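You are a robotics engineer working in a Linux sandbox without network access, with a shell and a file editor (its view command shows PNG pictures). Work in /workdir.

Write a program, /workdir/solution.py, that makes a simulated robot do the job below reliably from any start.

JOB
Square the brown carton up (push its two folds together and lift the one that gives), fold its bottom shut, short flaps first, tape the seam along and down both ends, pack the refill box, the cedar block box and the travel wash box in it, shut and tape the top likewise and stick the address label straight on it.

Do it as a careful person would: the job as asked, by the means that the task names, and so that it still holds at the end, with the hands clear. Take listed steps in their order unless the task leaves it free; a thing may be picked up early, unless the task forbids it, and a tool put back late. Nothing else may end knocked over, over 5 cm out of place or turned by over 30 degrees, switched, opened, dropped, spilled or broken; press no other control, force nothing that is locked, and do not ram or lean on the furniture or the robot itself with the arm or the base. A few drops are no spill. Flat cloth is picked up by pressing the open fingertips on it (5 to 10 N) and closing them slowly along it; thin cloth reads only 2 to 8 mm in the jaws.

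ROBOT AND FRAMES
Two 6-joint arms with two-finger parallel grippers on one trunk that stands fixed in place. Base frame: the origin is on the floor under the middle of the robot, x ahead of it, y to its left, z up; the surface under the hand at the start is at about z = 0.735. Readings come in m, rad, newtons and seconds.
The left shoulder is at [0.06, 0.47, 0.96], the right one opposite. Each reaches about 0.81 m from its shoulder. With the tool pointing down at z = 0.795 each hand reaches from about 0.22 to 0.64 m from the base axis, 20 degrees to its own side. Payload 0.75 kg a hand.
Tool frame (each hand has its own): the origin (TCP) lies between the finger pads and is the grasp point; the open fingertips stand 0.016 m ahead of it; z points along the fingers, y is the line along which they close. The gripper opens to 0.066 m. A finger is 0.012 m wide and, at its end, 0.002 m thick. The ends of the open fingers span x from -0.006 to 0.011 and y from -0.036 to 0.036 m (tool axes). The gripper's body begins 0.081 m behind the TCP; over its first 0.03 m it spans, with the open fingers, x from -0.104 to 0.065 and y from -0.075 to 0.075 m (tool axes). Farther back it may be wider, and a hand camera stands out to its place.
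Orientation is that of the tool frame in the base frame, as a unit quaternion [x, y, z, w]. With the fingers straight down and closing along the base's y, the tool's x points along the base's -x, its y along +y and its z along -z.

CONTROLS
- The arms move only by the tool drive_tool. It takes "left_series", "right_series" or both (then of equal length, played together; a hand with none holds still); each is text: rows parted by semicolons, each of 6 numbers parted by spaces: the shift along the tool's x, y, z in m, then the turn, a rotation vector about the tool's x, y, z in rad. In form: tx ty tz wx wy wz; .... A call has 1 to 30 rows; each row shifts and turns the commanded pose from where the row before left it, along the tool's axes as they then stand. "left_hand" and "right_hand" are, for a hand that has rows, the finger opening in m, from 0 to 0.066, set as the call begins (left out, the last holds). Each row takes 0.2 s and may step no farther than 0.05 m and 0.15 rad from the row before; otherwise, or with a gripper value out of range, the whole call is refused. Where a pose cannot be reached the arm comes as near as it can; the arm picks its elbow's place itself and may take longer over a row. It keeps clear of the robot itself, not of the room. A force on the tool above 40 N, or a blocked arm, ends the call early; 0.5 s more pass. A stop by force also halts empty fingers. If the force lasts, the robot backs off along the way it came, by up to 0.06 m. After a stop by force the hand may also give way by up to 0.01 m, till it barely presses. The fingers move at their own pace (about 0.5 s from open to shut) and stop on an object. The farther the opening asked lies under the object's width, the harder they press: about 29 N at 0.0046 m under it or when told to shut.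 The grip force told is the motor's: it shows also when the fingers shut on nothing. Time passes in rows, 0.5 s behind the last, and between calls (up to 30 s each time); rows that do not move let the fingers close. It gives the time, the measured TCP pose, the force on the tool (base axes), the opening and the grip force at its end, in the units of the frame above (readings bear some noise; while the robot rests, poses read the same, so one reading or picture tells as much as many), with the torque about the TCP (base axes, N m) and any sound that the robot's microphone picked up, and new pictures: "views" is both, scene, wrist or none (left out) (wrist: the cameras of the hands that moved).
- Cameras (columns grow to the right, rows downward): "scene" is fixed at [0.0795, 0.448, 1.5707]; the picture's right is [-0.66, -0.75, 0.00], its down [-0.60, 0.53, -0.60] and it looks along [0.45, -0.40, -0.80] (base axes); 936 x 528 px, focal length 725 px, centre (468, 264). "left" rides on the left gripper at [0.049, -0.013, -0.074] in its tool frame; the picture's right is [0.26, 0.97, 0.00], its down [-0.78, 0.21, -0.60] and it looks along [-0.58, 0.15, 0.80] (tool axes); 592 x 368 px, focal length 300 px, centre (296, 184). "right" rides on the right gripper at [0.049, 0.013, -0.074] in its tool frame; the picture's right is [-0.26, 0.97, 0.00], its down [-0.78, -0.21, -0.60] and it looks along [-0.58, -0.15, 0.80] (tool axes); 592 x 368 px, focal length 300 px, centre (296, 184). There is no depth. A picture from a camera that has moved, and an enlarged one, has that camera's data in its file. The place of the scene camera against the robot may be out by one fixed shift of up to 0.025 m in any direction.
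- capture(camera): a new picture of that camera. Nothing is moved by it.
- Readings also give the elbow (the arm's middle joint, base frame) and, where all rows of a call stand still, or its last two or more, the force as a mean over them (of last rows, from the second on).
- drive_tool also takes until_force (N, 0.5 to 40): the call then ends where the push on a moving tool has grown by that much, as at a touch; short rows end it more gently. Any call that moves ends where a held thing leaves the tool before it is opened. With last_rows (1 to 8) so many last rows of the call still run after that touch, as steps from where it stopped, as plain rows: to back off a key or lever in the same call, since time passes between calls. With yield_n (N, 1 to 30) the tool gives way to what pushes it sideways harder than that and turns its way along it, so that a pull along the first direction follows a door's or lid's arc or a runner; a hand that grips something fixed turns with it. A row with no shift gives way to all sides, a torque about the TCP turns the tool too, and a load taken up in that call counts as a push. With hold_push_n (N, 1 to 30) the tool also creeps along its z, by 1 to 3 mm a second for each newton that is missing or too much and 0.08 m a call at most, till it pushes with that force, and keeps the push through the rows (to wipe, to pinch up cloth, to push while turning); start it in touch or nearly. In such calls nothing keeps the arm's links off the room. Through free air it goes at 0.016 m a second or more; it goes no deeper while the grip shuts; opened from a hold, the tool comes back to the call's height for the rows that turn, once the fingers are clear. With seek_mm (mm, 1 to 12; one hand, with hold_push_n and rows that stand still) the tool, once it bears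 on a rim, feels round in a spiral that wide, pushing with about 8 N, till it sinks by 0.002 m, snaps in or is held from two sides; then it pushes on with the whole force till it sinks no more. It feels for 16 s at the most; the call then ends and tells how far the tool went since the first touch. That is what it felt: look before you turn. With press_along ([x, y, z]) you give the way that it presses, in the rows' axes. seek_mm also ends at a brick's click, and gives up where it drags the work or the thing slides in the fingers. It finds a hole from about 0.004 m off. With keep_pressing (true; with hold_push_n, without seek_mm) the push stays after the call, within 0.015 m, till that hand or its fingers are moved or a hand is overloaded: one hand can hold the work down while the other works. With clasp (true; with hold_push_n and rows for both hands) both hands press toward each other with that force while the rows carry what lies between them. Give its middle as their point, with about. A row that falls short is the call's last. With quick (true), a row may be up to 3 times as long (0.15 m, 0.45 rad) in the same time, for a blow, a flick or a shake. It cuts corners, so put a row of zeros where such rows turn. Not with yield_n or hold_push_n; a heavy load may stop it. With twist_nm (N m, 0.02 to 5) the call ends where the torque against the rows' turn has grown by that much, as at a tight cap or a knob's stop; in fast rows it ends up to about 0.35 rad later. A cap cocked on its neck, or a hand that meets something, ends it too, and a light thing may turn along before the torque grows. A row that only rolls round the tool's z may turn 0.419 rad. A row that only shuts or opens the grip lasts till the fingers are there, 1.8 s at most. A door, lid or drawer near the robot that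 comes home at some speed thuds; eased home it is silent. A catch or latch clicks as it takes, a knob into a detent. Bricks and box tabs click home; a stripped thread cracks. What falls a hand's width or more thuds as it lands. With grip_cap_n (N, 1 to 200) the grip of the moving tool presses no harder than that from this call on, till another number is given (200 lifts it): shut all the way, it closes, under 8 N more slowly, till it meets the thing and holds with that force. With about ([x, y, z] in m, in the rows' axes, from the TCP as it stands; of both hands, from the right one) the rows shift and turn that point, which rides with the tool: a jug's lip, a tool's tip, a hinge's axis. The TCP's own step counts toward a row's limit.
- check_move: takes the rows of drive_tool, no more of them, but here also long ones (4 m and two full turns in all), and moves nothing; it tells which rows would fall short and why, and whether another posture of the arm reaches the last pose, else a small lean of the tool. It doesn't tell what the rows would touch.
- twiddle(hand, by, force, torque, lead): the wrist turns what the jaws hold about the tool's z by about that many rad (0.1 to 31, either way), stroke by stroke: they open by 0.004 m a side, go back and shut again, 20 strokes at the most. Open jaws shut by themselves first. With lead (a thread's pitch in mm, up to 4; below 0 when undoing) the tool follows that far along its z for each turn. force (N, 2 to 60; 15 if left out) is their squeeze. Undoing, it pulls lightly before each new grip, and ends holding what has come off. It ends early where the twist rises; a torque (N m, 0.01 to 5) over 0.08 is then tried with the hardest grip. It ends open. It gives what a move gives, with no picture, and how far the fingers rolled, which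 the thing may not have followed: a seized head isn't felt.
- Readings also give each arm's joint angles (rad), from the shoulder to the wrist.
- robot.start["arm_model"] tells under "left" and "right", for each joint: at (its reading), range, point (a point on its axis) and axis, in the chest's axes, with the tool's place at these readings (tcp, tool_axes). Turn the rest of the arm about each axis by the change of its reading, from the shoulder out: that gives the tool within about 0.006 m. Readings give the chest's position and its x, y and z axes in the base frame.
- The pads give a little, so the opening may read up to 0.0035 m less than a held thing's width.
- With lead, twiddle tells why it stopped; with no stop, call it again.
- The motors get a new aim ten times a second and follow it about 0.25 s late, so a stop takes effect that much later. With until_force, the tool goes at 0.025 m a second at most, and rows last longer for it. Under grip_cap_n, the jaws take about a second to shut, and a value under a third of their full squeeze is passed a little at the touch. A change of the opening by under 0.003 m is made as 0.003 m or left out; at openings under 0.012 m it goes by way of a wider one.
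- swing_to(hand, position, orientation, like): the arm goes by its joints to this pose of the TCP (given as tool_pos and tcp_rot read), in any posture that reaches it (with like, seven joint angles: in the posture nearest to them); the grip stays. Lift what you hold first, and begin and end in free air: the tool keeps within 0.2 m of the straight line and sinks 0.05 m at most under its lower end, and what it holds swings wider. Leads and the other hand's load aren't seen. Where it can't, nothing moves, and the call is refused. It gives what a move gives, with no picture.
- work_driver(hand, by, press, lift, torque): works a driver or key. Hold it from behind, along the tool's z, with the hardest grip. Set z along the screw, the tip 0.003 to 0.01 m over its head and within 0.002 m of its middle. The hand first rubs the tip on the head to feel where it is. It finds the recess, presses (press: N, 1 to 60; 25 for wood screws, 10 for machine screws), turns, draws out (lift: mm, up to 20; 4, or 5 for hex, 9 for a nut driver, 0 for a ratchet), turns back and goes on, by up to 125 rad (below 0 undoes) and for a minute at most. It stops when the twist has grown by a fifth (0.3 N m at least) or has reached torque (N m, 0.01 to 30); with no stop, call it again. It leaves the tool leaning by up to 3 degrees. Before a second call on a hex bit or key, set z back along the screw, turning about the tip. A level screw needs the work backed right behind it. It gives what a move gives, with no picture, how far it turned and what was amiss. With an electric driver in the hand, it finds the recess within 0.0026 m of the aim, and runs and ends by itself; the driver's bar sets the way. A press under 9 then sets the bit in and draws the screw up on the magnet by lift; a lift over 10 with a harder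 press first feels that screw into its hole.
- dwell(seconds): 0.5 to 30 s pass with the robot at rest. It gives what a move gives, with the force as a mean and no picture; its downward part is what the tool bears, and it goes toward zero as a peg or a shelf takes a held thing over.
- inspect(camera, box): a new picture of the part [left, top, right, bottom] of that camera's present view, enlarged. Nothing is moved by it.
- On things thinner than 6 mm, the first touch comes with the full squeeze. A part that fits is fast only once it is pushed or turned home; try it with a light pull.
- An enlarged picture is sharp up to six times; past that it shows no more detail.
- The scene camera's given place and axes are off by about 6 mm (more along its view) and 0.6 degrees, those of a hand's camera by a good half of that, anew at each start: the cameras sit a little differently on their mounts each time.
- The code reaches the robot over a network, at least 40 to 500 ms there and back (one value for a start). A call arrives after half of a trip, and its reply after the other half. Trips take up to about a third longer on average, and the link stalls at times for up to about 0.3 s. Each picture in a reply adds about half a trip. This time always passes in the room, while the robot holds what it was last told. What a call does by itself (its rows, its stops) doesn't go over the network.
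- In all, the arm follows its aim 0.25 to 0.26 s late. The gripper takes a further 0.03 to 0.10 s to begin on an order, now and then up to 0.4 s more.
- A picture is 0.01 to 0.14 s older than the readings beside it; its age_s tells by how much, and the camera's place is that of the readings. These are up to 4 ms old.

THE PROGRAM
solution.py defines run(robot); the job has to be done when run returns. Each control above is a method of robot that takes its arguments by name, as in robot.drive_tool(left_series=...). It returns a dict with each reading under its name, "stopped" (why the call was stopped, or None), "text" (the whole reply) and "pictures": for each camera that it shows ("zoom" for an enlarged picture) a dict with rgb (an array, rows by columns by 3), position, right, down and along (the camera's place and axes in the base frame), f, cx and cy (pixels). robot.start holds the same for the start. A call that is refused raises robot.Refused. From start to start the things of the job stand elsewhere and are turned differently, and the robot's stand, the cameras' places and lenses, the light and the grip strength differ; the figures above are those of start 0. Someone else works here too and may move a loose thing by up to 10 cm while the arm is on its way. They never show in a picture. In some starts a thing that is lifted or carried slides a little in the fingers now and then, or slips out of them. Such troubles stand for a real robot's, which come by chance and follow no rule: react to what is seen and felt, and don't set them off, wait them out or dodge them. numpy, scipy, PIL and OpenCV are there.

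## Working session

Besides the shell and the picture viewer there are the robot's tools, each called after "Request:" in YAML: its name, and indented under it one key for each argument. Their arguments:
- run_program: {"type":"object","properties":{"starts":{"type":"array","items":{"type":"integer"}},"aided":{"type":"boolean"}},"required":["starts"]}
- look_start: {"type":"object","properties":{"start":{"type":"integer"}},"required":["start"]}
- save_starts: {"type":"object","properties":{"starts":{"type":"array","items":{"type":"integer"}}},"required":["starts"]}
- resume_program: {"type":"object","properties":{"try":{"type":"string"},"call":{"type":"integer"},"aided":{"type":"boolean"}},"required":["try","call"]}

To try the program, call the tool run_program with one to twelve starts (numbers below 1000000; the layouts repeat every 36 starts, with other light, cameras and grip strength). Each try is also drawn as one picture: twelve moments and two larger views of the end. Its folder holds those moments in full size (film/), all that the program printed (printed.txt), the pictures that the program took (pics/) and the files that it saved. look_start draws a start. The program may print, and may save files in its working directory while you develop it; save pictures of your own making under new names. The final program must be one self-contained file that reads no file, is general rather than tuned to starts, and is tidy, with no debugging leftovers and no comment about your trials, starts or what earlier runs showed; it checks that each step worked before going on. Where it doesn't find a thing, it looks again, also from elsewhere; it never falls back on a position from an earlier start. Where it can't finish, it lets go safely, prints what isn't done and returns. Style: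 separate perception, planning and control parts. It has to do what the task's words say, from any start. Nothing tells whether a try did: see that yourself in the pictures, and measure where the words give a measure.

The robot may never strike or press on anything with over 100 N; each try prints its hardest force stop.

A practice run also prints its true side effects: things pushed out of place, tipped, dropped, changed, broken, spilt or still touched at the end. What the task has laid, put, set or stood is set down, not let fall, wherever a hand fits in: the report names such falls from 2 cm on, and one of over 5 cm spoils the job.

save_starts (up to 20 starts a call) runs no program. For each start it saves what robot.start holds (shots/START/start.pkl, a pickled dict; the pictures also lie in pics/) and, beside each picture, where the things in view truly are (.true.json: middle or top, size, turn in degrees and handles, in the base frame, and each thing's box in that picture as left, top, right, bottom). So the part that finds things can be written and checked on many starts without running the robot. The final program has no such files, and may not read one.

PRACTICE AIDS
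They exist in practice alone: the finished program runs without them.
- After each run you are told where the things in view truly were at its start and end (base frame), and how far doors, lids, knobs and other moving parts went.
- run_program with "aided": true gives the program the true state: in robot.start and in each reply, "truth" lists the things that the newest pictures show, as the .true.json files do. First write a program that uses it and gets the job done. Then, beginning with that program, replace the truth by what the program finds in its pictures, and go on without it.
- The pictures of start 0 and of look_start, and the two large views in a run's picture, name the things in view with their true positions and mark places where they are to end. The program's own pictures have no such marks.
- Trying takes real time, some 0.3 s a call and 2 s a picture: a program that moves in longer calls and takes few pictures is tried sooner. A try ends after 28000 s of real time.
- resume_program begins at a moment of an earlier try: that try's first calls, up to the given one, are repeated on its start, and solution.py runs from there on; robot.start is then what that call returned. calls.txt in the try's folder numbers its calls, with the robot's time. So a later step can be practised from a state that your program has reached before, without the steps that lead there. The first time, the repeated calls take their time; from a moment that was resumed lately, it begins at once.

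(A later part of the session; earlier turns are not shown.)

```bash
cd /workdir && cat src/a_base.py src/b_shapes.py
```

```text
"""Erects, tapes, packs, shuts and labels a carton with a two-armed robot.

Parts: geometry and kinematics, perception, planning, control, and the job's steps.
Lengths are in m and forces in N. Angles are in rad in the kinematics and the
estimator, and in degrees where a hand pose is described.
"""
import contextlib
import copy
import itertools
import re
from collections import namedtuple

import cv2
import numpy as np
from scipy.spatial.transform import Rotation

# ----------------------------------------------------------------------------
# Geometry and kinematics
# ----------------------------------------------------------------------------
X, Y, Z = np.eye(3)
NO_FORCE = np.zeros(3)
TABLE = 0.735
HANDS = ("left", "right")
OTHER = {"left": "right", "right": "left"}
MIRROR = {"left": -1, "right": 1}
SHOULDER = {"left": np.array([0.06, 0.47, 0.96]), "right": np.array([0.06, -0.47, 0.96])}
UPPER_ARM, UPPER_ARM_BEND, FOREARM, HAND_LENGTH = 0.3059, 0.1958, 0.3, 0.1997
JOINT_LOW = np.array([-3.054, -1.815, 0.035, -3.054, -1.8326, -3.054])
JOINT_HIGH = np.array([3.054, 1.2217, 3.1067, 3.054, 2.199, 3.054])
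FINGERTIP = 0.016
WIDE_OPEN = 0.066
COMPASS = np.array([[np.cos(a), np.sin(a), 0] for a in np.radians(np.arange(0, 360, 2))]).T

Pose = namedtuple("Pose", "p R")


class Failed(Exception):
    """A step did not work."""


def vec(*values):
    return np.array(values, float)


def unit(v):
    return v / np.linalg.norm(v)


def flat(v):
    return v * vec(1, 1, 0)


def heading(yaw):
    return vec(np.cos(yaw), np.sin(yaw), 0)


def bearing(v):
    return np.arctan2(v[1], v[0])


def wrap(angle, period=2 * np.pi):
    return (angle + period / 2) % period - period / 2


def swing(start, toward, degrees):
    """The unit vector `start`, turned toward the perpendicular one."""
    return start * np.cos(np.radians(degrees)) + toward * np.sin(np.radians(degrees))


def spin(axis, angle):
    """Rotation about the axis 0, 1 or 2, for one angle or an array of them."""
    i, j = (axis + 1) % 3, (axis + 2) % 3
    out = np.zeros(np.shape(angle) + (3, 3))
    out[..., axis, axis] = 1
    out[..., i, i] = out[..., j, j] = np.cos(angle)
    out[..., j, i] = np.sin(angle)
    out[..., i, j] = -out[..., j, i]
    return out


def turn(rotation_vector):
    return cv2.Rodrigues(np.asarray(rotation_vector, float))[0]


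def turn_between(first, second):
    """Rotation vector from one orientation to another, in the first one's axes."""
    return Rotation.from_matrix(first.T @ second).as_rotvec()


def frame(z, x):
    """Orientation with the given z axis and its x axis nearest to the given one."""
    z = unit(z)
    x = unit(x - z * (x @ z))
    return np.column_stack([x, np.cross(z, x), z])


def tips_at(point, orientation):
    """Tool pose that has the middle between the fingertips at the point."""
    return Pose(point - FINGERTIP * orientation[:, 2], orientation)


def shifted(pose, shift):
    return Pose(pose.p + shift, pose.R)


def compose(outer, inner):
    return Pose(outer.p + outer.R @ inner.p, outer.R @ inner.R)


def footprint_gap(first, second):
    """Distance between two convex sets of points as seen from above; below zero if they overlap."""
    return ((second @ COMPASS).min(0) - (first @ COMPASS).max(0)).max()


def chain(hand, q):
    """Elbow, wrist and tool pose for one set of joint angles or an array of them."""
    q = np.moveaxis(q, -1, 0)
    side = MIRROR[hand]
    waist = spin(2, side * q[0])
    elbow = SHOULDER[hand] + UPPER_ARM * (waist @ spin(1, q[1] + UPPER_ARM_BEND))[..., 2]
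    forearm = waist @ spin(1, q[1] + q[2])
    wrist = elbow + FOREARM * forearm[..., 2]
    tool = forearm @ spin(2, side * q[3]) @ spin(1, q[4]) @ spin(2, side * q[5])
    return elbow, wrist, Pose(wrist + HAND_LENGTH * tool[..., 2], tool)


def tool_pose(hand, q):
    return chain(hand, q)[2]


def reach(hand, pose):
    """Distance from the shoulder to the wrist at this tool pose."""
    return np.linalg.norm(pose.p - HAND_LENGTH * pose.R[:, 2] - SHOULDER[hand])


def postures(hand, pose):
    """Joint angles for a pose with the wrist bent either way, stretched out if it is too far."""
    side = MIRROR[hand]
    to_wrist = pose.p - HAND_LENGTH * pose.R[:, 2] - SHOULDER[hand]
    cosine = (to_wrist @ to_wrist - UPPER_ARM ** 2 - FOREARM ** 2) / (2 * UPPER_ARM * FOREARM)
    bend = np.arccos(np.clip(cosine, -1, 0.9995))
    lean = (np.arctan2(np.hypot(*to_wrist[:2]), to_wrist[2])
            - np.arctan2(FOREARM * np.sin(bend), UPPER_ARM + FOREARM * np.cos(bend)))
    waist = bearing(to_wrist)
    m = (spin(2, waist) @ spin(1, lean + bend)).T @ pose.R
    pitch = np.arccos(np.clip(m[2, 2], -1, 1))
    first, last = np.arctan2(m[1, 2], m[0, 2]), np.arctan2(m[2, 1], -m[2, 0])
    arm = [side * waist, lean - UPPER_ARM_BEND, bend + UPPER_ARM_BEND]
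    return [vec(*arm, side * first, pitch, side * last),
            vec(*arm, side * wrap(first + np.pi), -pitch, side * wrap(last + np.pi))]


def nearest_posture(hand, pose, near):
    return min(postures(hand, pose), key=lambda q: np.abs(q - near).sum())


def joint_margin(q):
    return min((q - JOINT_LOW).min(), (JOINT_HIGH - q).min())


def jacobian(hand, q):
    """Shift of the TCP (upper rows) and turn of the tool (lower rows) for each joint."""
    side = MIRROR[hand]
    elbow, wrist, tool = chain(hand, q)
    forearm = spin(2, side * q[0]) @ spin(1, q[1] + q[2])
    across = forearm[:, 1]
    axes = np.array([side * Z, across, across, side * forearm[:, 2],
                     (forearm @ spin(2, side * q[3]))[:, 1], side * tool.R[:, 2]])
    points = np.array([SHOULDER[hand], SHOULDER[hand], elbow, wrist, wrist, wrist])
    return np.vstack([np.cross(axes, tool.p - points).T, axes.T])


# ----------------------------------------------------------------------------
# Perception: the shapes of the robot and of the things
# ----------------------------------------------------------------------------
CUBE = np.array([[i, j, k] for i in (0, 1) for j in (0, 1) for k in (0, 1)], float)
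HALF_LENGTH, HALF_WIDTH, FLAP, CARD, SLOT = 0.11, 0.075, 0.075, 0.003, 0.003
LONG_HINGE, SHORT_HINGE = 0.0655, 0.0615
BOX_SIZES = {"refill box": vec(0.105, 0.046, 0.040),
             "travel wash box": vec(0.090, 0.044, 0.035),
             "cedar block box": vec(0.080, 0.050, 0.030)}
BOX_COLOURS = {"refill box": "green", "travel wash box": "blue", "cedar block box": "red"}
GUN_HEIGHT, LABEL_HEIGHT = 0.029, 0.075
LABEL_SIZE = vec(0.1146, 0.0772, 0)
GUN_ROLLER = vec(0.1415, -0.051, 0)
# The gun in the tool frame, once it has sagged to its stop in the jaws.
GUN_IN_HAND = Pose(vec(0.045, -0.017, 0.036), frame(swing(-Z, X, 49.5), swing(X, Z, 49.5)))
# Places that the tape has to cover, from the middle of the carton's top, each with the way it faces.
TAPE_SPOTS = ([(vec(-HALF_LENGTH - CARD, 0, -0.028), -X)]
              + [(along * X, Z) for along in np.linspace(-0.095, 0.095, 11)]
              + [(vec(HALF_LENGTH + CARD, 0, -0.028), X)])

# Balls (x, y, z, radius) in the tool frame that cover the gripper's body and its cameras.
HAND_BALLS = np.array([[0, 0, -0.19, 0.045], [0, 0, -0.14, 0.045], [0, 0, -0.1, 0.03],
                       [0, 0.036, -0.098, 0.024], [0, -0.036, -0.098, 0.024],
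                       [0, 0.062, -0.098, 0.022], [0, -0.062, -0.098, 0.022],
                       [-0.05, 0, -0.13, 0.028], [-0.085, 0, -0.122, 0.032],
                       [0.049, 0, -0.088, 0.028]])
FINGER_BALLS = np.array([[0.002, 0.002, 0.008, 0.009], [0.002, 0.005, -0.012, 0.014],
                         [0, 0.011, -0.038, 0.02], [0, 0.018, -0.068, 0.024]])


def arm_balls(hand, q, opening, load=()):
    """Centres and radii of balls that cover an arm, for one posture or an array of them."""
    elbow, wrist, tool = chain(hand, q)
    finger = FINGER_BALLS + vec(0, opening / 2, 0, 0)
    local = np.vstack([HAND_BALLS, finger, finger * vec(1, -1, 1, 1), np.reshape(load, (-1, 4))])
    links = [SHOULDER[hand] + (elbow - SHOULDER[hand]) * t for t in (0, 0.25, 0.5, 0.75, 1)]
    links += [elbow + (wrist - elbow) * t for t in (0.17, 0.33, 0.5, 0.67, 0.83)]
    on_hand = tool.p[..., None, :] + local[:, :3] @ np.swapaxes(tool.R, -1, -2)
    radii = np.r_[0.08, 0.06, 0.06, 0.06, 0.065, 0.055, 0.05, 0.04, 0.04, 0.04, local[:, 3]]
    return np.concatenate([np.stack(links, -2), on_hand], -2), radii


def finger_wedges(opening, margin=0.0):
    """Corners of the two fingers in the tool frame."""
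    wedge = np.array([[-0.0013, -0.0005, 0.0154], [0.0084, -0.0005, 0.0154], [0.0084, 0.0015, 0.0154],
                      [-0.023, 0.0051, -0.0485], [0.0219, 0.0271, -0.0485]]) + opening / 2 * Y
    if margin:
        wedge = np.vstack([wedge, [0.035, 0.04 + opening / 2, -0.05], [0.03, opening / 2, -0.05]])
        wedge = (wedge[:, None] + block(np.full(3, 2 * margin))).reshape(-1, 3)
    return [wedge, wedge * vec(1, -1, 1)]


def block(size, centre=NO_FORCE):
    return (CUBE - 0.5) * size + centre


def drum(centre, radius, height, sides=28):
    rim = [radius * heading(a) for a in np.linspace(0, 2 * np.pi, sides, endpoint=False)]
    return centre + np.vstack([rim - height / 2 * Z, rim + height / 2 * Z])


def tube(shear, upper, lower):
    """The carton's walls and flaps about its middle; the flaps go front, far end, back, near end."""
    across = HALF_WIDTH * heading(shear)
    start = np.array([-HALF_LENGTH * X - across, HALF_LENGTH * X - across,
                      HALF_LENGTH * X + across, -HALF_LENGTH * X + across])
    side = np.roll(start, -1, 0) - start
    along = side / np.linalg.norm(side, axis=1, keepdims=True)
    out = np.column_stack([along[:, 1], -along[:, 0], np.zeros(4)])
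    hinge = np.outer([LONG_HINGE, SHORT_HINGE] * 2, Z)
    plates = [(start - hinge, side, 2 * hinge, CARD * out)]
    for way, angles in ((1, upper), (-1, lower)):
        cos, sin = np.cos(angles)[:, None], np.sin(angles)[:, None]
        plates.append((start + way * hinge + SLOT * along, side - 2 * SLOT * along,
                       FLAP * (way * cos * Z - sin * out), CARD * (cos * out + way * sin * Z)))
    plates = np.concatenate(plates, 1)
    return plates[0][:, None] + CUBE @ plates[1:].transpose(1, 0, 2)


def carton_middle(stance):
    """Height of the middle of the standing carton."""
    return LONG_HINGE + (FLAP if stance == "bottom up" else CARD)


class Thing:
    """Something that lies on the table at (x, y, yaw): convex parts of its colour, and other bulk."""

    def __init__(self, name, colour, parts, bulk=()):
        self.name, self.colour, self.local, self.bulk = name, colour, parts, bulk
        self.pieces = [*parts, *bulk]

    def pose(self, state):
        return Pose(vec(state[0], state[1], TABLE), spin(2, state[2]))

    def shape(self, state):
        return self.local

    def parts(self, state):
        p, rotation = self.pose(state)
        return [p + part @ rotation.T for part in self.shape(state)]

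    def corners(self, state):
        p, rotation = self.pose(state)
        return p + np.vstack([*self.shape(state), *self.bulk]) @ rotation.T


class Carton(Thing):
    """State: x, y, yaw, shear, and how far the four upper flaps are folded in."""

    def __init__(self):
        super().__init__("carton", "card", ())
        self.stance = "lying"

    def shape(self, state):
        shear = state[3]
        parts = tube(shear, state[4:], np.full(4, np.pi / 2 if self.stance == "upright" else 0))
        if self.stance == "lying":
            return (parts + HALF_WIDTH * heading(shear) + CARD * Y) @ np.array([X, Z, -Y])
        return parts + carton_middle(self.stance) * Z


class Fingers(Thing):
    """The open fingers in the tool frame. State: the opening."""

    def __init__(self):
        super().__init__("fingers", "dark", ())

    def parts(self, state):
        return finger_wedges(state[0])


def flat_carton():
    """The faces that show from above, with x toward the right fold, about the lower long wall."""
    faces = ((0.0625, (-0.1107, 0.005), (0.04, 0.011)), (0.138, (-0.107, 0.005), (0.04, 0.011)),
             (0.0655, (0.04, 0.011), (0.261, 0.011)), (0.1413, (0.04, 0.011), (0.258, 0.011)),
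             (0.1406, (-0.107, 0.003), (0.04, 0.003)))
    return Thing("flat carton", "card", [np.array([[x, y, z] for x, z in ends for y in (-half, half)])
                                         for half, *ends in faces])


def tape_gun():
    """Roll, handle and the strip of tape, with x toward the roller."""
    size, centre = vec(0.13, 0.021, 0.0327), vec(-0.0875, -0.0166, 0)
    handle = [block(size - 0.007 * (1 - axis), centre) for axis in (X, Y, Z)]
    strip = [[x, y, z] for x, y in ((0.085, 0.031), (0.128, -0.055)) for z in (-0.024, 0.024)]
    parts = [drum(vec(0.0368, 0.0099, 0), 0.0532, 0.049), np.vstack(handle), np.array(strip)]
    bulk = [block(vec(0.024, 0.024, 0.058), GUN_ROLLER), block(vec(0.13, 0.05, 0.058), vec(0.06, -0.02, 0))]
    return Thing("gun", "gun", *([part + GUN_HEIGHT * Z for part in group] for group in (parts, bulk)))


class HeldGun(Thing):
    """The gun in a hand that stands still. State: how it is shifted and turned in the jaws, in its own axes."""

    SPREAD = vec(0.005, 0.002, 0.004, 0.025, 0.1, 0.035)

    def __init__(self):
        super().__init__("held gun", "gun", [part - GUN_HEIGHT * Z for part in tape_gun().local])
        self.hand = None

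    def in_hand(self, state):
        axes = GUN_IN_HAND.R
        return compose(Pose(axes @ state[:3], turn(axes @ state[3:])), GUN_IN_HAND)

    def pose(self, state):
        return compose(self.hand, self.in_hand(state))


def leaflet():
    face = [[x, y, z] for x in (-0.211, 0.211) for y, z in ((-0.095, 0.001), (0.056, 0.262))]
    return Thing("leaflet", "white", [np.array(face)])


def label_on_feeder():
    """With x away from the label's free edge."""
    feeder = block(vec(0.125, 0.12, LABEL_HEIGHT), vec(0.026, 0, LABEL_HEIGHT / 2))
    return Thing("label", "white", [block(LABEL_SIZE, LABEL_HEIGHT * Z)], [feeder])


def label_on_carton():
    return Thing("stuck label", "white", [block(LABEL_SIZE, (2 * carton_middle("upright") + 0.001) * Z)])


class Box(Thing):
    """One of the small boxes, lying flat or on its side."""

    def __init__(self, name, on_side=False):
        self.size = BOX_SIZES[name][[0, 2, 1] if on_side else [0, 1, 2]]
        seen = self.size - vec(0, 0.001, 0.002)
        super().__init__(name, BOX_COLOURS[name], [block(seen, seen[2] / 2 * Z)])
```

```bash
cd /workdir && cat src/c_vision.py
```

```text
# ----------------------------------------------------------------------------
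# Perception: pictures, and one estimate of the things and of the robot's own errors
# ----------------------------------------------------------------------------
def ramp(value, low, high):
    return np.clip((value - low) / (high - low), 0, 1)


def log_colours(rgb):
    """Warmth (red over blue), greenness and brightness of each pixel."""
    red, green, blue = np.log(cv2.split(rgb + 4))
    return np.dstack([red - blue, green - (red + blue) / 2, (red + green + blue) / 3])


def colour_map(colours, name):
    """How much each pixel looks like the named colour, given its colours against the table's."""
    warm, green, bright = cv2.split(colours)
    if name == "white":
        return ramp(bright, 0.15, 0.3) * ramp(-np.abs(warm), -0.48, -0.38)
    if name == "dark":
        return ramp(-bright, 0.45, 0.75)
    if name == "card":
        return ramp(warm, 0.28, 0.42) * ramp(green, -0.18, -0.1) * ramp(-green, -0.35, -0.28)
    if name == "green":
        return ramp(green, 0.1, 0.18) * ramp(2 * green - warm, 0.05, 0.2) * ramp(bright, -1.6, -1.3)
    if name == "blue":
        return ramp(-warm, 0.2, 0.35) * np.maximum(ramp(bright, -0.8, -0.5), ramp(-warm, 0.55, 0.7))
    red = ramp(-green, 0.1, 0.2) * ramp(warm, 0.25, 0.45) * ramp(bright, -1.9, -1.6)
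    return red if name == "red" else np.maximum(red, ramp(warm, 0.85, 1.05))


def sample(image, points):
    return cv2.remap(image, points.astype(np.float32), None, cv2.INTER_LINEAR,
                     borderMode=cv2.BORDER_REPLICATE)


def paint(canvas, outlines):
    for corners in outlines:
        hull = cv2.convexHull(np.clip(corners * 8, -2e5, 2e5).astype(np.int32))
        cv2.fillConvexPoly(canvas, hull, 1, shift=3)
    return canvas


class View:
    """One picture: its camera, its colours, and what the robot hides in it."""

    NEAR = 0.02

    def __init__(self, picture, camera, joints):
        self.camera = camera
        self.rgb = cv2.GaussianBlur(picture["rgb"].astype(np.float32), (0, 0), 0.7)
        self.size = self.rgb.shape[:2]
        self.focal, self.centre = picture["f"], vec(picture["cx"], picture["cy"]) - 0.5
        self.given = Pose(vec(*picture["position"]), frame(vec(*picture["along"]), vec(*picture["right"])))
        self.joints = joints.get(camera)
        if self.joints is not None:
            tool = tool_pose(camera, self.joints)
            self.mount = Pose(tool.R.T @ (self.given.p - tool.p), tool.R.T @ self.given.R)
        self.colours = log_colours(self.rgb)
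        self.robot = np.zeros(self.size, np.uint8)

    def pose(self, errors):
        """The camera's true pose for the given errors of its mount and of its arm."""
        if self.joints is None:
            return Pose(self.given.p + errors[:3], turn(errors[3:6]) @ self.given.R)
        tool = tool_pose(self.camera, self.joints + errors[6:12] + errors[12:])
        return Pose(tool.p + tool.R @ (self.mount.p + errors[:3]),
                    tool.R @ turn(errors[3:6]) @ self.mount.R)

    def project(self, pose, points):
        """Pixels and depths of points."""
        local = (points - pose.p) @ pose.R
        depth = np.maximum(local[..., 2:], self.NEAR)
        return self.centre + self.focal * local[..., :2] / depth, depth[..., 0]

    def table_colour(self, pose):
        """Median colour of the bare table top, or None if too little of it shows."""
        grid = np.mgrid[0.26:0.7:0.008, -0.5:0.6:0.008].reshape(2, -1).T
        pixels, depth = self.project(pose, np.c_[grid, np.full(len(grid), TABLE)])
        shown = (pixels > 0).all(1) & (pixels < self.size[::-1]).all(1) & (depth > self.NEAR)
        if shown.sum() < 100:
            return None
        colours = sample(self.colours, pixels[None, shown])[0]
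        grey = (np.abs(colours[:, 0] - 0.06) < 0.25) & (np.abs(colours[:, 1] - 0.02) < 0.12)
        colours = colours[grey & (colours[:, 2] > np.log(70))]
        return np.median(colours, 0) if len(colours) > 100 else None

    def cover_balls(self, pose, centres, radii):
        pixels, depth = self.project(pose, centres)
        for pixel, distance, radius in zip(pixels, depth, radii):
            if distance > radius + self.NEAR:
                size = self.focal * (radius + 0.012) / distance
                cv2.circle(self.robot, tuple(int(v) for v in pixel), int(size), 1, -1)

    def cover_solid(self, pose, corners):
        """Marks what a convex solid hides; the part of it behind the camera is cut off."""
        depth = (corners - pose.p) @ pose.R[:, 2] - self.NEAR
        cuts = [a + (b - a) * da / (da - db) for a, da in zip(corners, depth) if da > 0
                for b, db in zip(corners, depth) if db <= 0]
        if depth.max() > 0:
            paint(self.robot, [self.project(pose, np.vstack([corners[depth > 0], *cuts]))[0]])


class Fit:
    """Fits a thing's outline to a picture. The unknowns are in standard deviations of the estimate."""

    def __init__(self, view, thing, mean, root, camera_size, in_front):
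        self.view, self.thing, self.mean, self.root, self.split = view, thing, mean, root, camera_size
        self.cuts = np.cumsum([len(part) for part in thing.parts(mean[camera_size:])])[:-1]
        self.millimetre = view.focal * 0.001 / np.median(self.corners(np.zeros(len(mean)))[1])
        self.like = colour_map(view.colours, thing.colour)
        if thing.name in BOX_SIZES:
            size = 2 * int(12 * self.millimetre) + 3
            beside = cv2.dilate(cv2.blur(self.like, (3, 3)), np.ones((size, size), np.uint8))
            self.like = np.maximum(self.like, beside * colour_map(view.colours, "white"))
        dark = (view.colours[..., 2] < -1.0) & (thing.colour not in ("white", "dark"))
        self.hidden = (((view.robot > 0) | dark) & (self.like < 0.5) | in_front).astype(np.float32)

    def corners(self, unknowns):
        state = self.mean + self.root @ unknowns
        points = np.vstack(self.thing.parts(state[self.split:]))
        return self.view.project(self.view.pose(state[:self.split]), points)

    def slopes(self, unknowns):
        """How the corners' pixels move with each unknown."""
        here = self.corners(unknowns)[0]
        return np.stack([self.corners(unknowns + 1e-3 * step)[0] - here
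                         for step in np.eye(len(unknowns))], -1) / 1e-3

    def search(self, random):
        """Rough fit: the pose whose silhouette best covers the thing's colour and nothing else."""
        unknowns = np.zeros(len(self.mean))
        slopes = self.slopes(unknowns)
        _, spread, modes = np.linalg.svd(slopes.reshape(-1, len(unknowns)), full_matrices=False)
        spread = spread / np.sqrt(len(slopes))
        modes, spread = modes[spread > 0.7], spread[spread > 0.7]
        if not len(spread):
            return unknowns
        extent = np.ptp(self.corners(unknowns)[0], axis=0).max()
        scale = min(1, max(70 / extent, 0.12))
        like, hidden = (cv2.resize(image, None, fx=scale, fy=scale, interpolation=cv2.INTER_AREA)
                        for image in (self.like, self.hidden))
        inside, around = (2 * like - 1) * (1 - hidden), ramp(like, 0.3, 1) * (1 - hidden)

        def cover(weights):
            pixels = (self.corners(weights @ modes)[0] + 0.5) * scale - 0.5
            return paint(np.zeros(like.shape, np.uint8), np.split(pixels, self.cuts))

        area = max(cover(0 * spread).sum(), 0.1 * (extent * scale) ** 2)

        def score(weights):
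            mask = cover(weights)
            ring = cv2.dilate(mask, np.ones((9, 9), np.uint8)) - mask
            fit = np.vdot(inside, mask) - np.vdot(around, ring)
            return 60 * fit / area - 0.5 * weights @ weights

        count = int(np.clip(np.prod(np.maximum(8 * spread[:3] / extent, 1)) * 60, 80, 1500))
        tried = [0 * spread] + list(random.standard_normal((count, len(spread))))
        ranked = [(score(weights), weights) for weights in tried]
        for step in np.geomspace(min(spread[0], extent / 3), 0.7 / scale, 12):
            ranked = sorted(ranked, key=lambda entry: -entry[0])[:12]
            for index in random.integers(12, size=60) * random.integers(1, 3, size=60) // 2:
                weights = ranked[index][1] + random.standard_normal(len(spread)) * np.minimum(
                    0.6, step / spread) * (random.random(len(spread)) < 0.6)
                ranked.append((score(weights), weights))
        return max(ranked, key=lambda entry: entry[0])[1] @ modes

    def outline(self, pixels, depth):
        """Points on the silhouette: the two corners each lies between, its place and its normal."""
        parts = np.split(np.arange(len(pixels)), self.cuts)
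        filled = paint(np.zeros(self.view.size, np.uint8), [pixels[part] for part in parts])
        found = []
        for part in parts:
            hull = part[cv2.convexHull(pixels[part].astype(np.float32), returnPoints=False)[:, 0]]
            for first, second in zip(hull, np.roll(hull, -1)):
                edge = pixels[second] - pixels[first]
                length = np.hypot(*edge)
                if length > 1 and min(depth[first], depth[second]) > View.NEAR:
                    count = int(min(length / 4, 400)) + 1
                    found += [(first, second, (i + 0.5) / count, edge[1] / length, -edge[0] / length,
                               length / count) for i in range(count)]
        found = np.reshape(found, (-1, 6))
        first, second = found[:, :2].T.astype(int)
        share, normal, length = found[:, 2:3], found[:, 3:5], found[:, 5]
        points = pixels[first] * (1 - share) + pixels[second] * share
        keep = (points > 5).all(1) & (points < np.array(self.view.size[::-1]) - 6).all(1)
        if keep.any():
            keep &= sample(filled.astype(np.float32), (points + 1.8 * normal)[None])[0] < 0.3
        return first[keep], second[keep], share[keep], points[keep], normal[keep], length[keep]

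    def edges(self, points, normals, span):
        """Distance along each normal to the thing's edge, whether one is there, and whether it would show."""
        steps = np.arange(-span - 4, span + 5)
        line = points[:, None] + steps[:, None] * normals[:, None]
        rgb, like, hidden = (sample(image, line) for image in (self.view.rgb, self.like, self.hidden))

        def at(values, shift):
            return values[:, 4 + shift:len(steps) - 4 + shift]

        slope = np.linalg.norm(at(rgb, 1) - at(rgb, -1), axis=-1)
        contrast = (at(like, -2) + at(like, -3) - at(like, 2) - at(like, 3)) / 2
        covered = np.maximum(at(hidden, 3), at(hidden, 4))
        merit = np.sqrt(slope) * ramp(contrast, 0.15, 0.5) * (1 - covered)
        best = np.argmax((merit * np.exp(-(steps[4:-4] / span) ** 2))[:, 1:-1], 1) + 1
        rows = np.arange(len(points))
        before, peak, after = (slope[rows, best + shift] for shift in (-1, 0, 1))
        fine = np.clip((after - before) / 2 / np.maximum(2 * peak - before - after, 1e-3), -1, 1)
        return best - span + fine, merit[rows, best] > 1.5, covered[:, span] < 0.5

    def refine(self, unknowns):
        """Fine fit to the edges. Gives the unknowns, their precision, and the share of the outline found."""
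        noise = np.hypot(0.4, 0.7 * self.millimetre)
        precision = np.eye(len(unknowns))
        for span in np.geomspace(4 + 10 * self.millimetre, 3 + 2 * self.millimetre, 6).astype(int):
            first, second, share, points, normal, length = self.outline(*self.corners(unknowns))
            if len(points) < 10:
                return unknowns, precision, 0
            offset, found, shown = self.edges(points, normal, span)
            slopes = self.slopes(unknowns)
            rows = np.einsum("nc,ncu->nu", normal, slopes[first] * (1 - share[..., None])
                             + slopes[second] * share[..., None])
            step = np.zeros(len(unknowns))
            for tolerance in np.geomspace(span / 2, 1.5 * noise, 5):
                trust = found / (1 + ((offset - rows @ step) / tolerance) ** 2) ** 2
                weight = trust * length / (10 + 25 * self.millimetre) / noise ** 2
                precision = np.eye(len(unknowns)) + rows.T @ (rows * weight[:, None])
                step = np.linalg.solve(precision, rows.T @ (weight * offset) - unknowns)
            unknowns = unknowns + step
        matched = length @ (found & (np.abs(offset - rows @ step) < 2.5 * noise))
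        return unknowns, precision, matched / max(length @ (shown | found), 80 * self.millimetre, 30)


class Estimate:
    """One Gaussian belief over named groups of unknowns."""

    def __init__(self):
        self.mean, self.cov, self.index = np.zeros(0), np.zeros((0, 0)), {}

    def __getitem__(self, name):
        return self.mean[self.index[name]]

    def spread(self, name):
        return np.sqrt(self.cov.diagonal()[self.index[name]])

    def set(self, name, mean, spread):
        """Replaces what is known of a group."""
        if name not in self.index:
            self.index[name] = len(self.mean) + np.arange(len(spread))
            self.mean, self.cov = np.pad(self.mean, (0, len(spread))), np.pad(self.cov, (0, len(spread)))
        ids = self.index[name]
        self.mean[ids] = mean
        self.cov[ids, :] = self.cov[:, ids] = 0
        self.loosen(name, spread)

    def loosen(self, name, spread):
        ids = self.index[name]
        self.cov[ids, ids] += np.square(spread)

    def part(self, names):
        """Indices, mean and a square root of the covariance of some groups."""
        ids = np.concatenate([self.index[name] for name in names])
        return ids, self.mean[ids], np.linalg.cholesky(self.cov[np.ix_(ids, ids)] + 1e-12 * np.eye(len(ids)))

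    def learn(self, ids, root, unknowns, precision):
        gain = np.linalg.solve(root, self.cov[ids]).T
        self.mean = self.mean + gain @ unknowns
        self.cov = self.cov - gain @ (np.eye(len(ids)) - np.linalg.inv(precision)) @ gain.T


# Where each thing is looked for: ranges of x and y, and the yaw with its spread.
Region = namedtuple("Region", "x y yaw yaw_spread")
REGIONS = {"flat carton": Region((0.1, 0.7), (-0.4, 0.35), -np.pi / 2, 0.4),
           "leaflet": Region((0.6, 0.95), (-0.3, 0.3), -np.pi / 2, 0.15),
           "gun": Region((0.2, 0.7), (-0.7, -0.15), -1.2, 0.4),
           "label": Region((0.35, 0.8), (-0.6, -0.12), 0, 0.45),
           **{name: Region((0.2, 0.8), (-0.2, 0.6), 0, 1.0) for name in BOX_SIZES}}
# How far a joint may stand from its reading: all the time, and besides that from posture to posture.
JOINT_OFFSET = vec(0.02, 0.012, 0.014, 0.05, 0.03, 0.04)
PLAY = vec(0.0015, 0.0015, 0.002, 0.004, 0.004, 0.004)


class World:
    """Where the things are, and how the cameras and the arms differ from what the robot tells."""

    def __init__(self):
        self.random = np.random.default_rng(1)
        self.estimate = Estimate()
        self.table = {}
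        self.estimate.set("scene", 0, np.r_[[0.014] * 3, [0.01] * 3])
        for hand in HANDS:
            self.estimate.set(hand, 0, np.r_[[0.0035] * 3, [0.005] * 3, JOINT_OFFSET])
            self.estimate.set(hand + " play", 0, PLAY)
        self.carton = Carton()
        things = [flat_carton(), leaflet(), tape_gun(), label_on_feeder(), *map(Box, BOX_SIZES)]
        self.things = {thing.name: thing for thing in things + [self.carton, label_on_carton(), Fingers(), HeldGun()]}
        self.known, self.sought = set(), dict(REGIONS)
        for thing in things:
            self.estimate.set(thing.name, 0, np.ones(3))

    def lose(self, name, point):
        """Takes up that a thing has fallen from about this point."""
        self.sought[name] = Region(np.clip(point[0] + vec(-0.3, 0.3), 0.17, 0.95), point[1] + vec(-0.3, 0.3),
                                   self.estimate[name][2], 1.0)

    def camera_groups(self, camera):
        return [camera] if camera == "scene" else [camera, camera + " play"]

    def camera_pose(self, view):
        return view.pose(self.estimate.part(self.camera_groups(view.camera))[1])

    def true_joints(self, hand, motors):
        return motors + self.estimate[hand][6:]

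    def place(self, name):
        return self.things[name].pose(self.estimate[name])

    def parts(self, name):
        return self.things[name].parts(self.estimate[name])

    def corners(self, name):
        return self.things[name].corners(self.estimate[name])

    def view(self, picture, camera, joints, openings):
        """Prepares a picture that was taken with the arms at the given readings."""
        view = View(picture, camera, joints)
        if camera in HANDS:
            self.estimate.set(camera + " play", 0, PLAY)
            for wedge in finger_wedges(openings[camera], 0.0015):
                view.cover_solid(Pose(view.mount.p + self.estimate[camera][:3], view.mount.R), wedge)
        pose = self.camera_pose(view)
        for hand in HANDS:
            if hand != camera:
                view.cover_balls(pose, *arm_balls(hand, joints[hand], openings[hand]))
        view.cover_solid(pose, block(vec(0.5, 1.4, 0.05), vec(-0.08, 0, 0.795)))
        table = view.table_colour(pose)
        if table is not None:
            self.table[camera] = table
        view.colours = view.colours - self.table.get(camera, vec(0.06, 0.02, np.log(130))).astype(np.float32)
        return view

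    def in_front(self, view, name):
        """Pixels where another thing stands before this one."""
        pose = self.camera_pose(view)
        mask = np.zeros(view.size, np.uint8)
        if name in REGIONS and "carton" in self.known and self.carton.stance != "lying":
            paint(mask, [view.project(pose, part)[0] for part in self.parts("carton")])
        return mask > 0

    def find_fingers(self, view, opening):
        """Learns from the open fingers in a hand's picture how the camera sits on the hand."""
        view = copy.copy(view)
        view.given, view.joints, view.robot = view.mount, None, np.zeros_like(view.robot)
        self.estimate.set("fingers", opening, [0.0002])
        found = self.find(view, "fingers")
        self.known.discard("fingers")
        return found

    def find_held_gun(self, view, hand):
        """Learns from a picture how the gun sits in a hand that has the given pose."""
        self.things["held gun"].hand = hand
        found = self.find(view, "held gun")
        self.known.discard("held gun")
        return found

    def seen_inside(self, view, name):
        """How large a patch of a box's colour shows in the open carton, as a share of the box's top."""
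        pose = self.camera_pose(view)
        pixels, depth = view.project(pose, np.vstack(self.parts("carton")[4:8]))
        patch = paint(np.zeros(view.size, np.uint8), [pixels]) & (colour_map(view.colours, BOX_COLOURS[name]) > 0.5)
        return patch.sum() * ((depth.max() + 0.1) / view.focal) ** 2 / BOX_SIZES[name][:2].prod()

    def patch(self, view, centre, normal, size):
        """Colours on a patch of the carton that is given from the middle of its top; none if it does not show."""
        camera, (origin, rotation) = self.camera_pose(view), self.place("carton")
        grid = np.mgrid[-0.5:0.5:15j, -0.5:0.5:15j].reshape(2, -1).T * size
        local = centre + grid @ np.array([np.cross(Y, normal), Y])
        points = origin + (carton_middle(self.carton.stance) + LONG_HINGE + CARD) * Z + local @ rotation.T
        pixels, depth = view.project(camera, points)
        shown = ((pixels > 2).all(1) & (pixels < vec(*view.size[::-1]) - 3).all(1) & (depth > View.NEAR)
                 & (sample(view.robot, pixels[None])[0] == 0))
        if shown.mean() < 0.6 or unit(camera.p - points.mean(0)) @ rotation @ normal < 0.25:
            return None
        return sample(view.colours, pixels[None, shown])[0]

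    def seam_is_shut(self, view):
        """Whether the middle of the top shows as even card, with no more than a slit in it."""
        colours = self.patch(view, 0.01 * X, Z, vec(0.04, 0.04))
        if colours is None:
            return False
        dev("  seam", np.percentile(colours[:, 2] - np.median(colours[:, 2]), [5, 10, 15, 25, 75, 90]), np.median(colours, 0))
        return bool((np.abs(colours[:, 2] - np.median(colours[:, 2])) < 0.35).mean() > 0.82
                    and colour_map(colours[None], "card").mean() > 0.7)

    def tape_contrast(self, view):
        """For each tape spot that shows: how much redder it is than the card beside it."""
        def redness(centre, normal):
            colours = self.patch(view, centre, normal, vec(0.01, 0.02))
            return None if colours is None else np.median(colours[:, 0] / 2 - colours[:, 1])

        found = {}
        for spot, (centre, normal) in enumerate(TAPE_SPOTS):
            middle, *sides = (redness(centre + across * Y, normal) for across in (0, -0.05, 0.05))
            sides = [side for side in sides if side is not None]
            if middle is not None and sides:
                found[spot] = middle - np.mean(sides)
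        return found

    def shown(self, view, name):
        """The share of a thing that should show; one that fills half of the picture counts as whole."""
        pose = self.camera_pose(view)
        outlines = [pixels for pixels, depth in (view.project(pose, part) for part in self.parts(name))
                    if depth.max() > View.NEAR]
        if not outlines:
            return 0
        areas = [cv2.contourArea(cv2.convexHull(pixels.astype(np.float32))) for pixels in [np.vstack(outlines)] + outlines]
        free = paint(np.zeros(view.size, np.uint8), outlines) & (view.robot == 0) & ~self.in_front(view, name)
        return free.sum() / max(min(areas[0], sum(areas[1:]), 0.5 * free.size), 1)

    def see(self, view, name):
        """Finds a thing where it is expected, or else anywhere in the picture."""
        if name in self.known:
            shown = self.shown(view, name)
            if shown > 0.25 and self.find(view, name):
                return True
            if shown < 0.5:
                return False
        return self.discover(view, name)

    def discover(self, view, name):
        """Looks for a thing wherever it may lie, starting from the patches of its colour."""
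        thing, pose, state = self.things[name], self.camera_pose(view), self.estimate[name].copy()
        x_range, y_range, yaw, yaw_spread = self.sought.get(name) or Region(
            state[0] + vec(-0.2, 0.2), state[1] + vec(-0.2, 0.2), state[2], 0.4)
        taken = np.zeros(view.size, np.uint8)
        for other in self.known - {name}:
            paint(taken, [view.project(pose, part)[0] for part in self.parts(other)])
        mask = (colour_map(view.colours, thing.colour) > 0.5) & (cv2.dilate(taken, np.ones((7, 7))) == 0)
        rows, columns = np.nonzero(cv2.morphologyEx(mask.astype(np.uint8), cv2.MORPH_OPEN, np.ones((2, 2))))
        rays = np.c_[(np.c_[columns, rows] - view.centre) / view.focal, np.ones(len(rows))] @ pose.R.T
        rays = rays[rays[:, 2] < -0.1]
        corners = np.vstack(thing.shape(state))
        middle, size = corners.mean(0), np.ptp(corners, axis=0).max()
        points = pose.p + rays * ((TABLE + middle[2] - pose.p[2]) / rays[:, 2:])
        points = points[(points[:, 0] > x_range[0]) & (points[:, 0] < x_range[1])
                        & (points[:, 1] > y_range[0]) & (points[:, 1] < y_range[1])]
        saved = self.estimate.mean.copy(), self.estimate.cov.copy(), set(self.known), dict(self.sought)
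        for _ in range(3):
            if len(points) < 30:
                break
            some = points[::len(points) // 400 + 1]
            seed = some[np.argmax((np.linalg.norm(some - some[:, None], axis=-1) < 0.45 * size).sum(1))]
            near = np.linalg.norm(points - seed, axis=1) < 0.6 * size
            state[:3] = np.r_[(points[near].mean(0) - spin(2, yaw) @ middle)[:2], yaw]
            self.estimate.set(name, state, np.r_[[0.01 + 0.15 * size] * 2, yaw_spread, self.estimate.spread(name)[3:]])
            if self.find(view, name) and self.shown(view, name) > 0.5:
                return True
            self.estimate.mean, self.estimate.cov, self.known, self.sought = copy.deepcopy(saved)
            points = points[~near]
        return False

    def find(self, view, name):
        """Fits a thing to a picture and learns from it; tells whether it was found."""
        groups = self.camera_groups(view.camera)
        ids, mean, root = self.estimate.part(groups + [name])
        fit = Fit(view, self.things[name], mean, root, len(ids) - len(self.estimate[name]),
                  self.in_front(view, name))
        unknowns, precision, share = fit.refine(fit.search(self.random))
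        dev_fit(self, name, fit, unknowns, share)
        if share < 0.55 or unknowns @ unknowns > 30:
            return False
        self.estimate.learn(ids, root, unknowns, precision)
        self.known.add(name)
        self.sought.pop(name, None)
        return True
```

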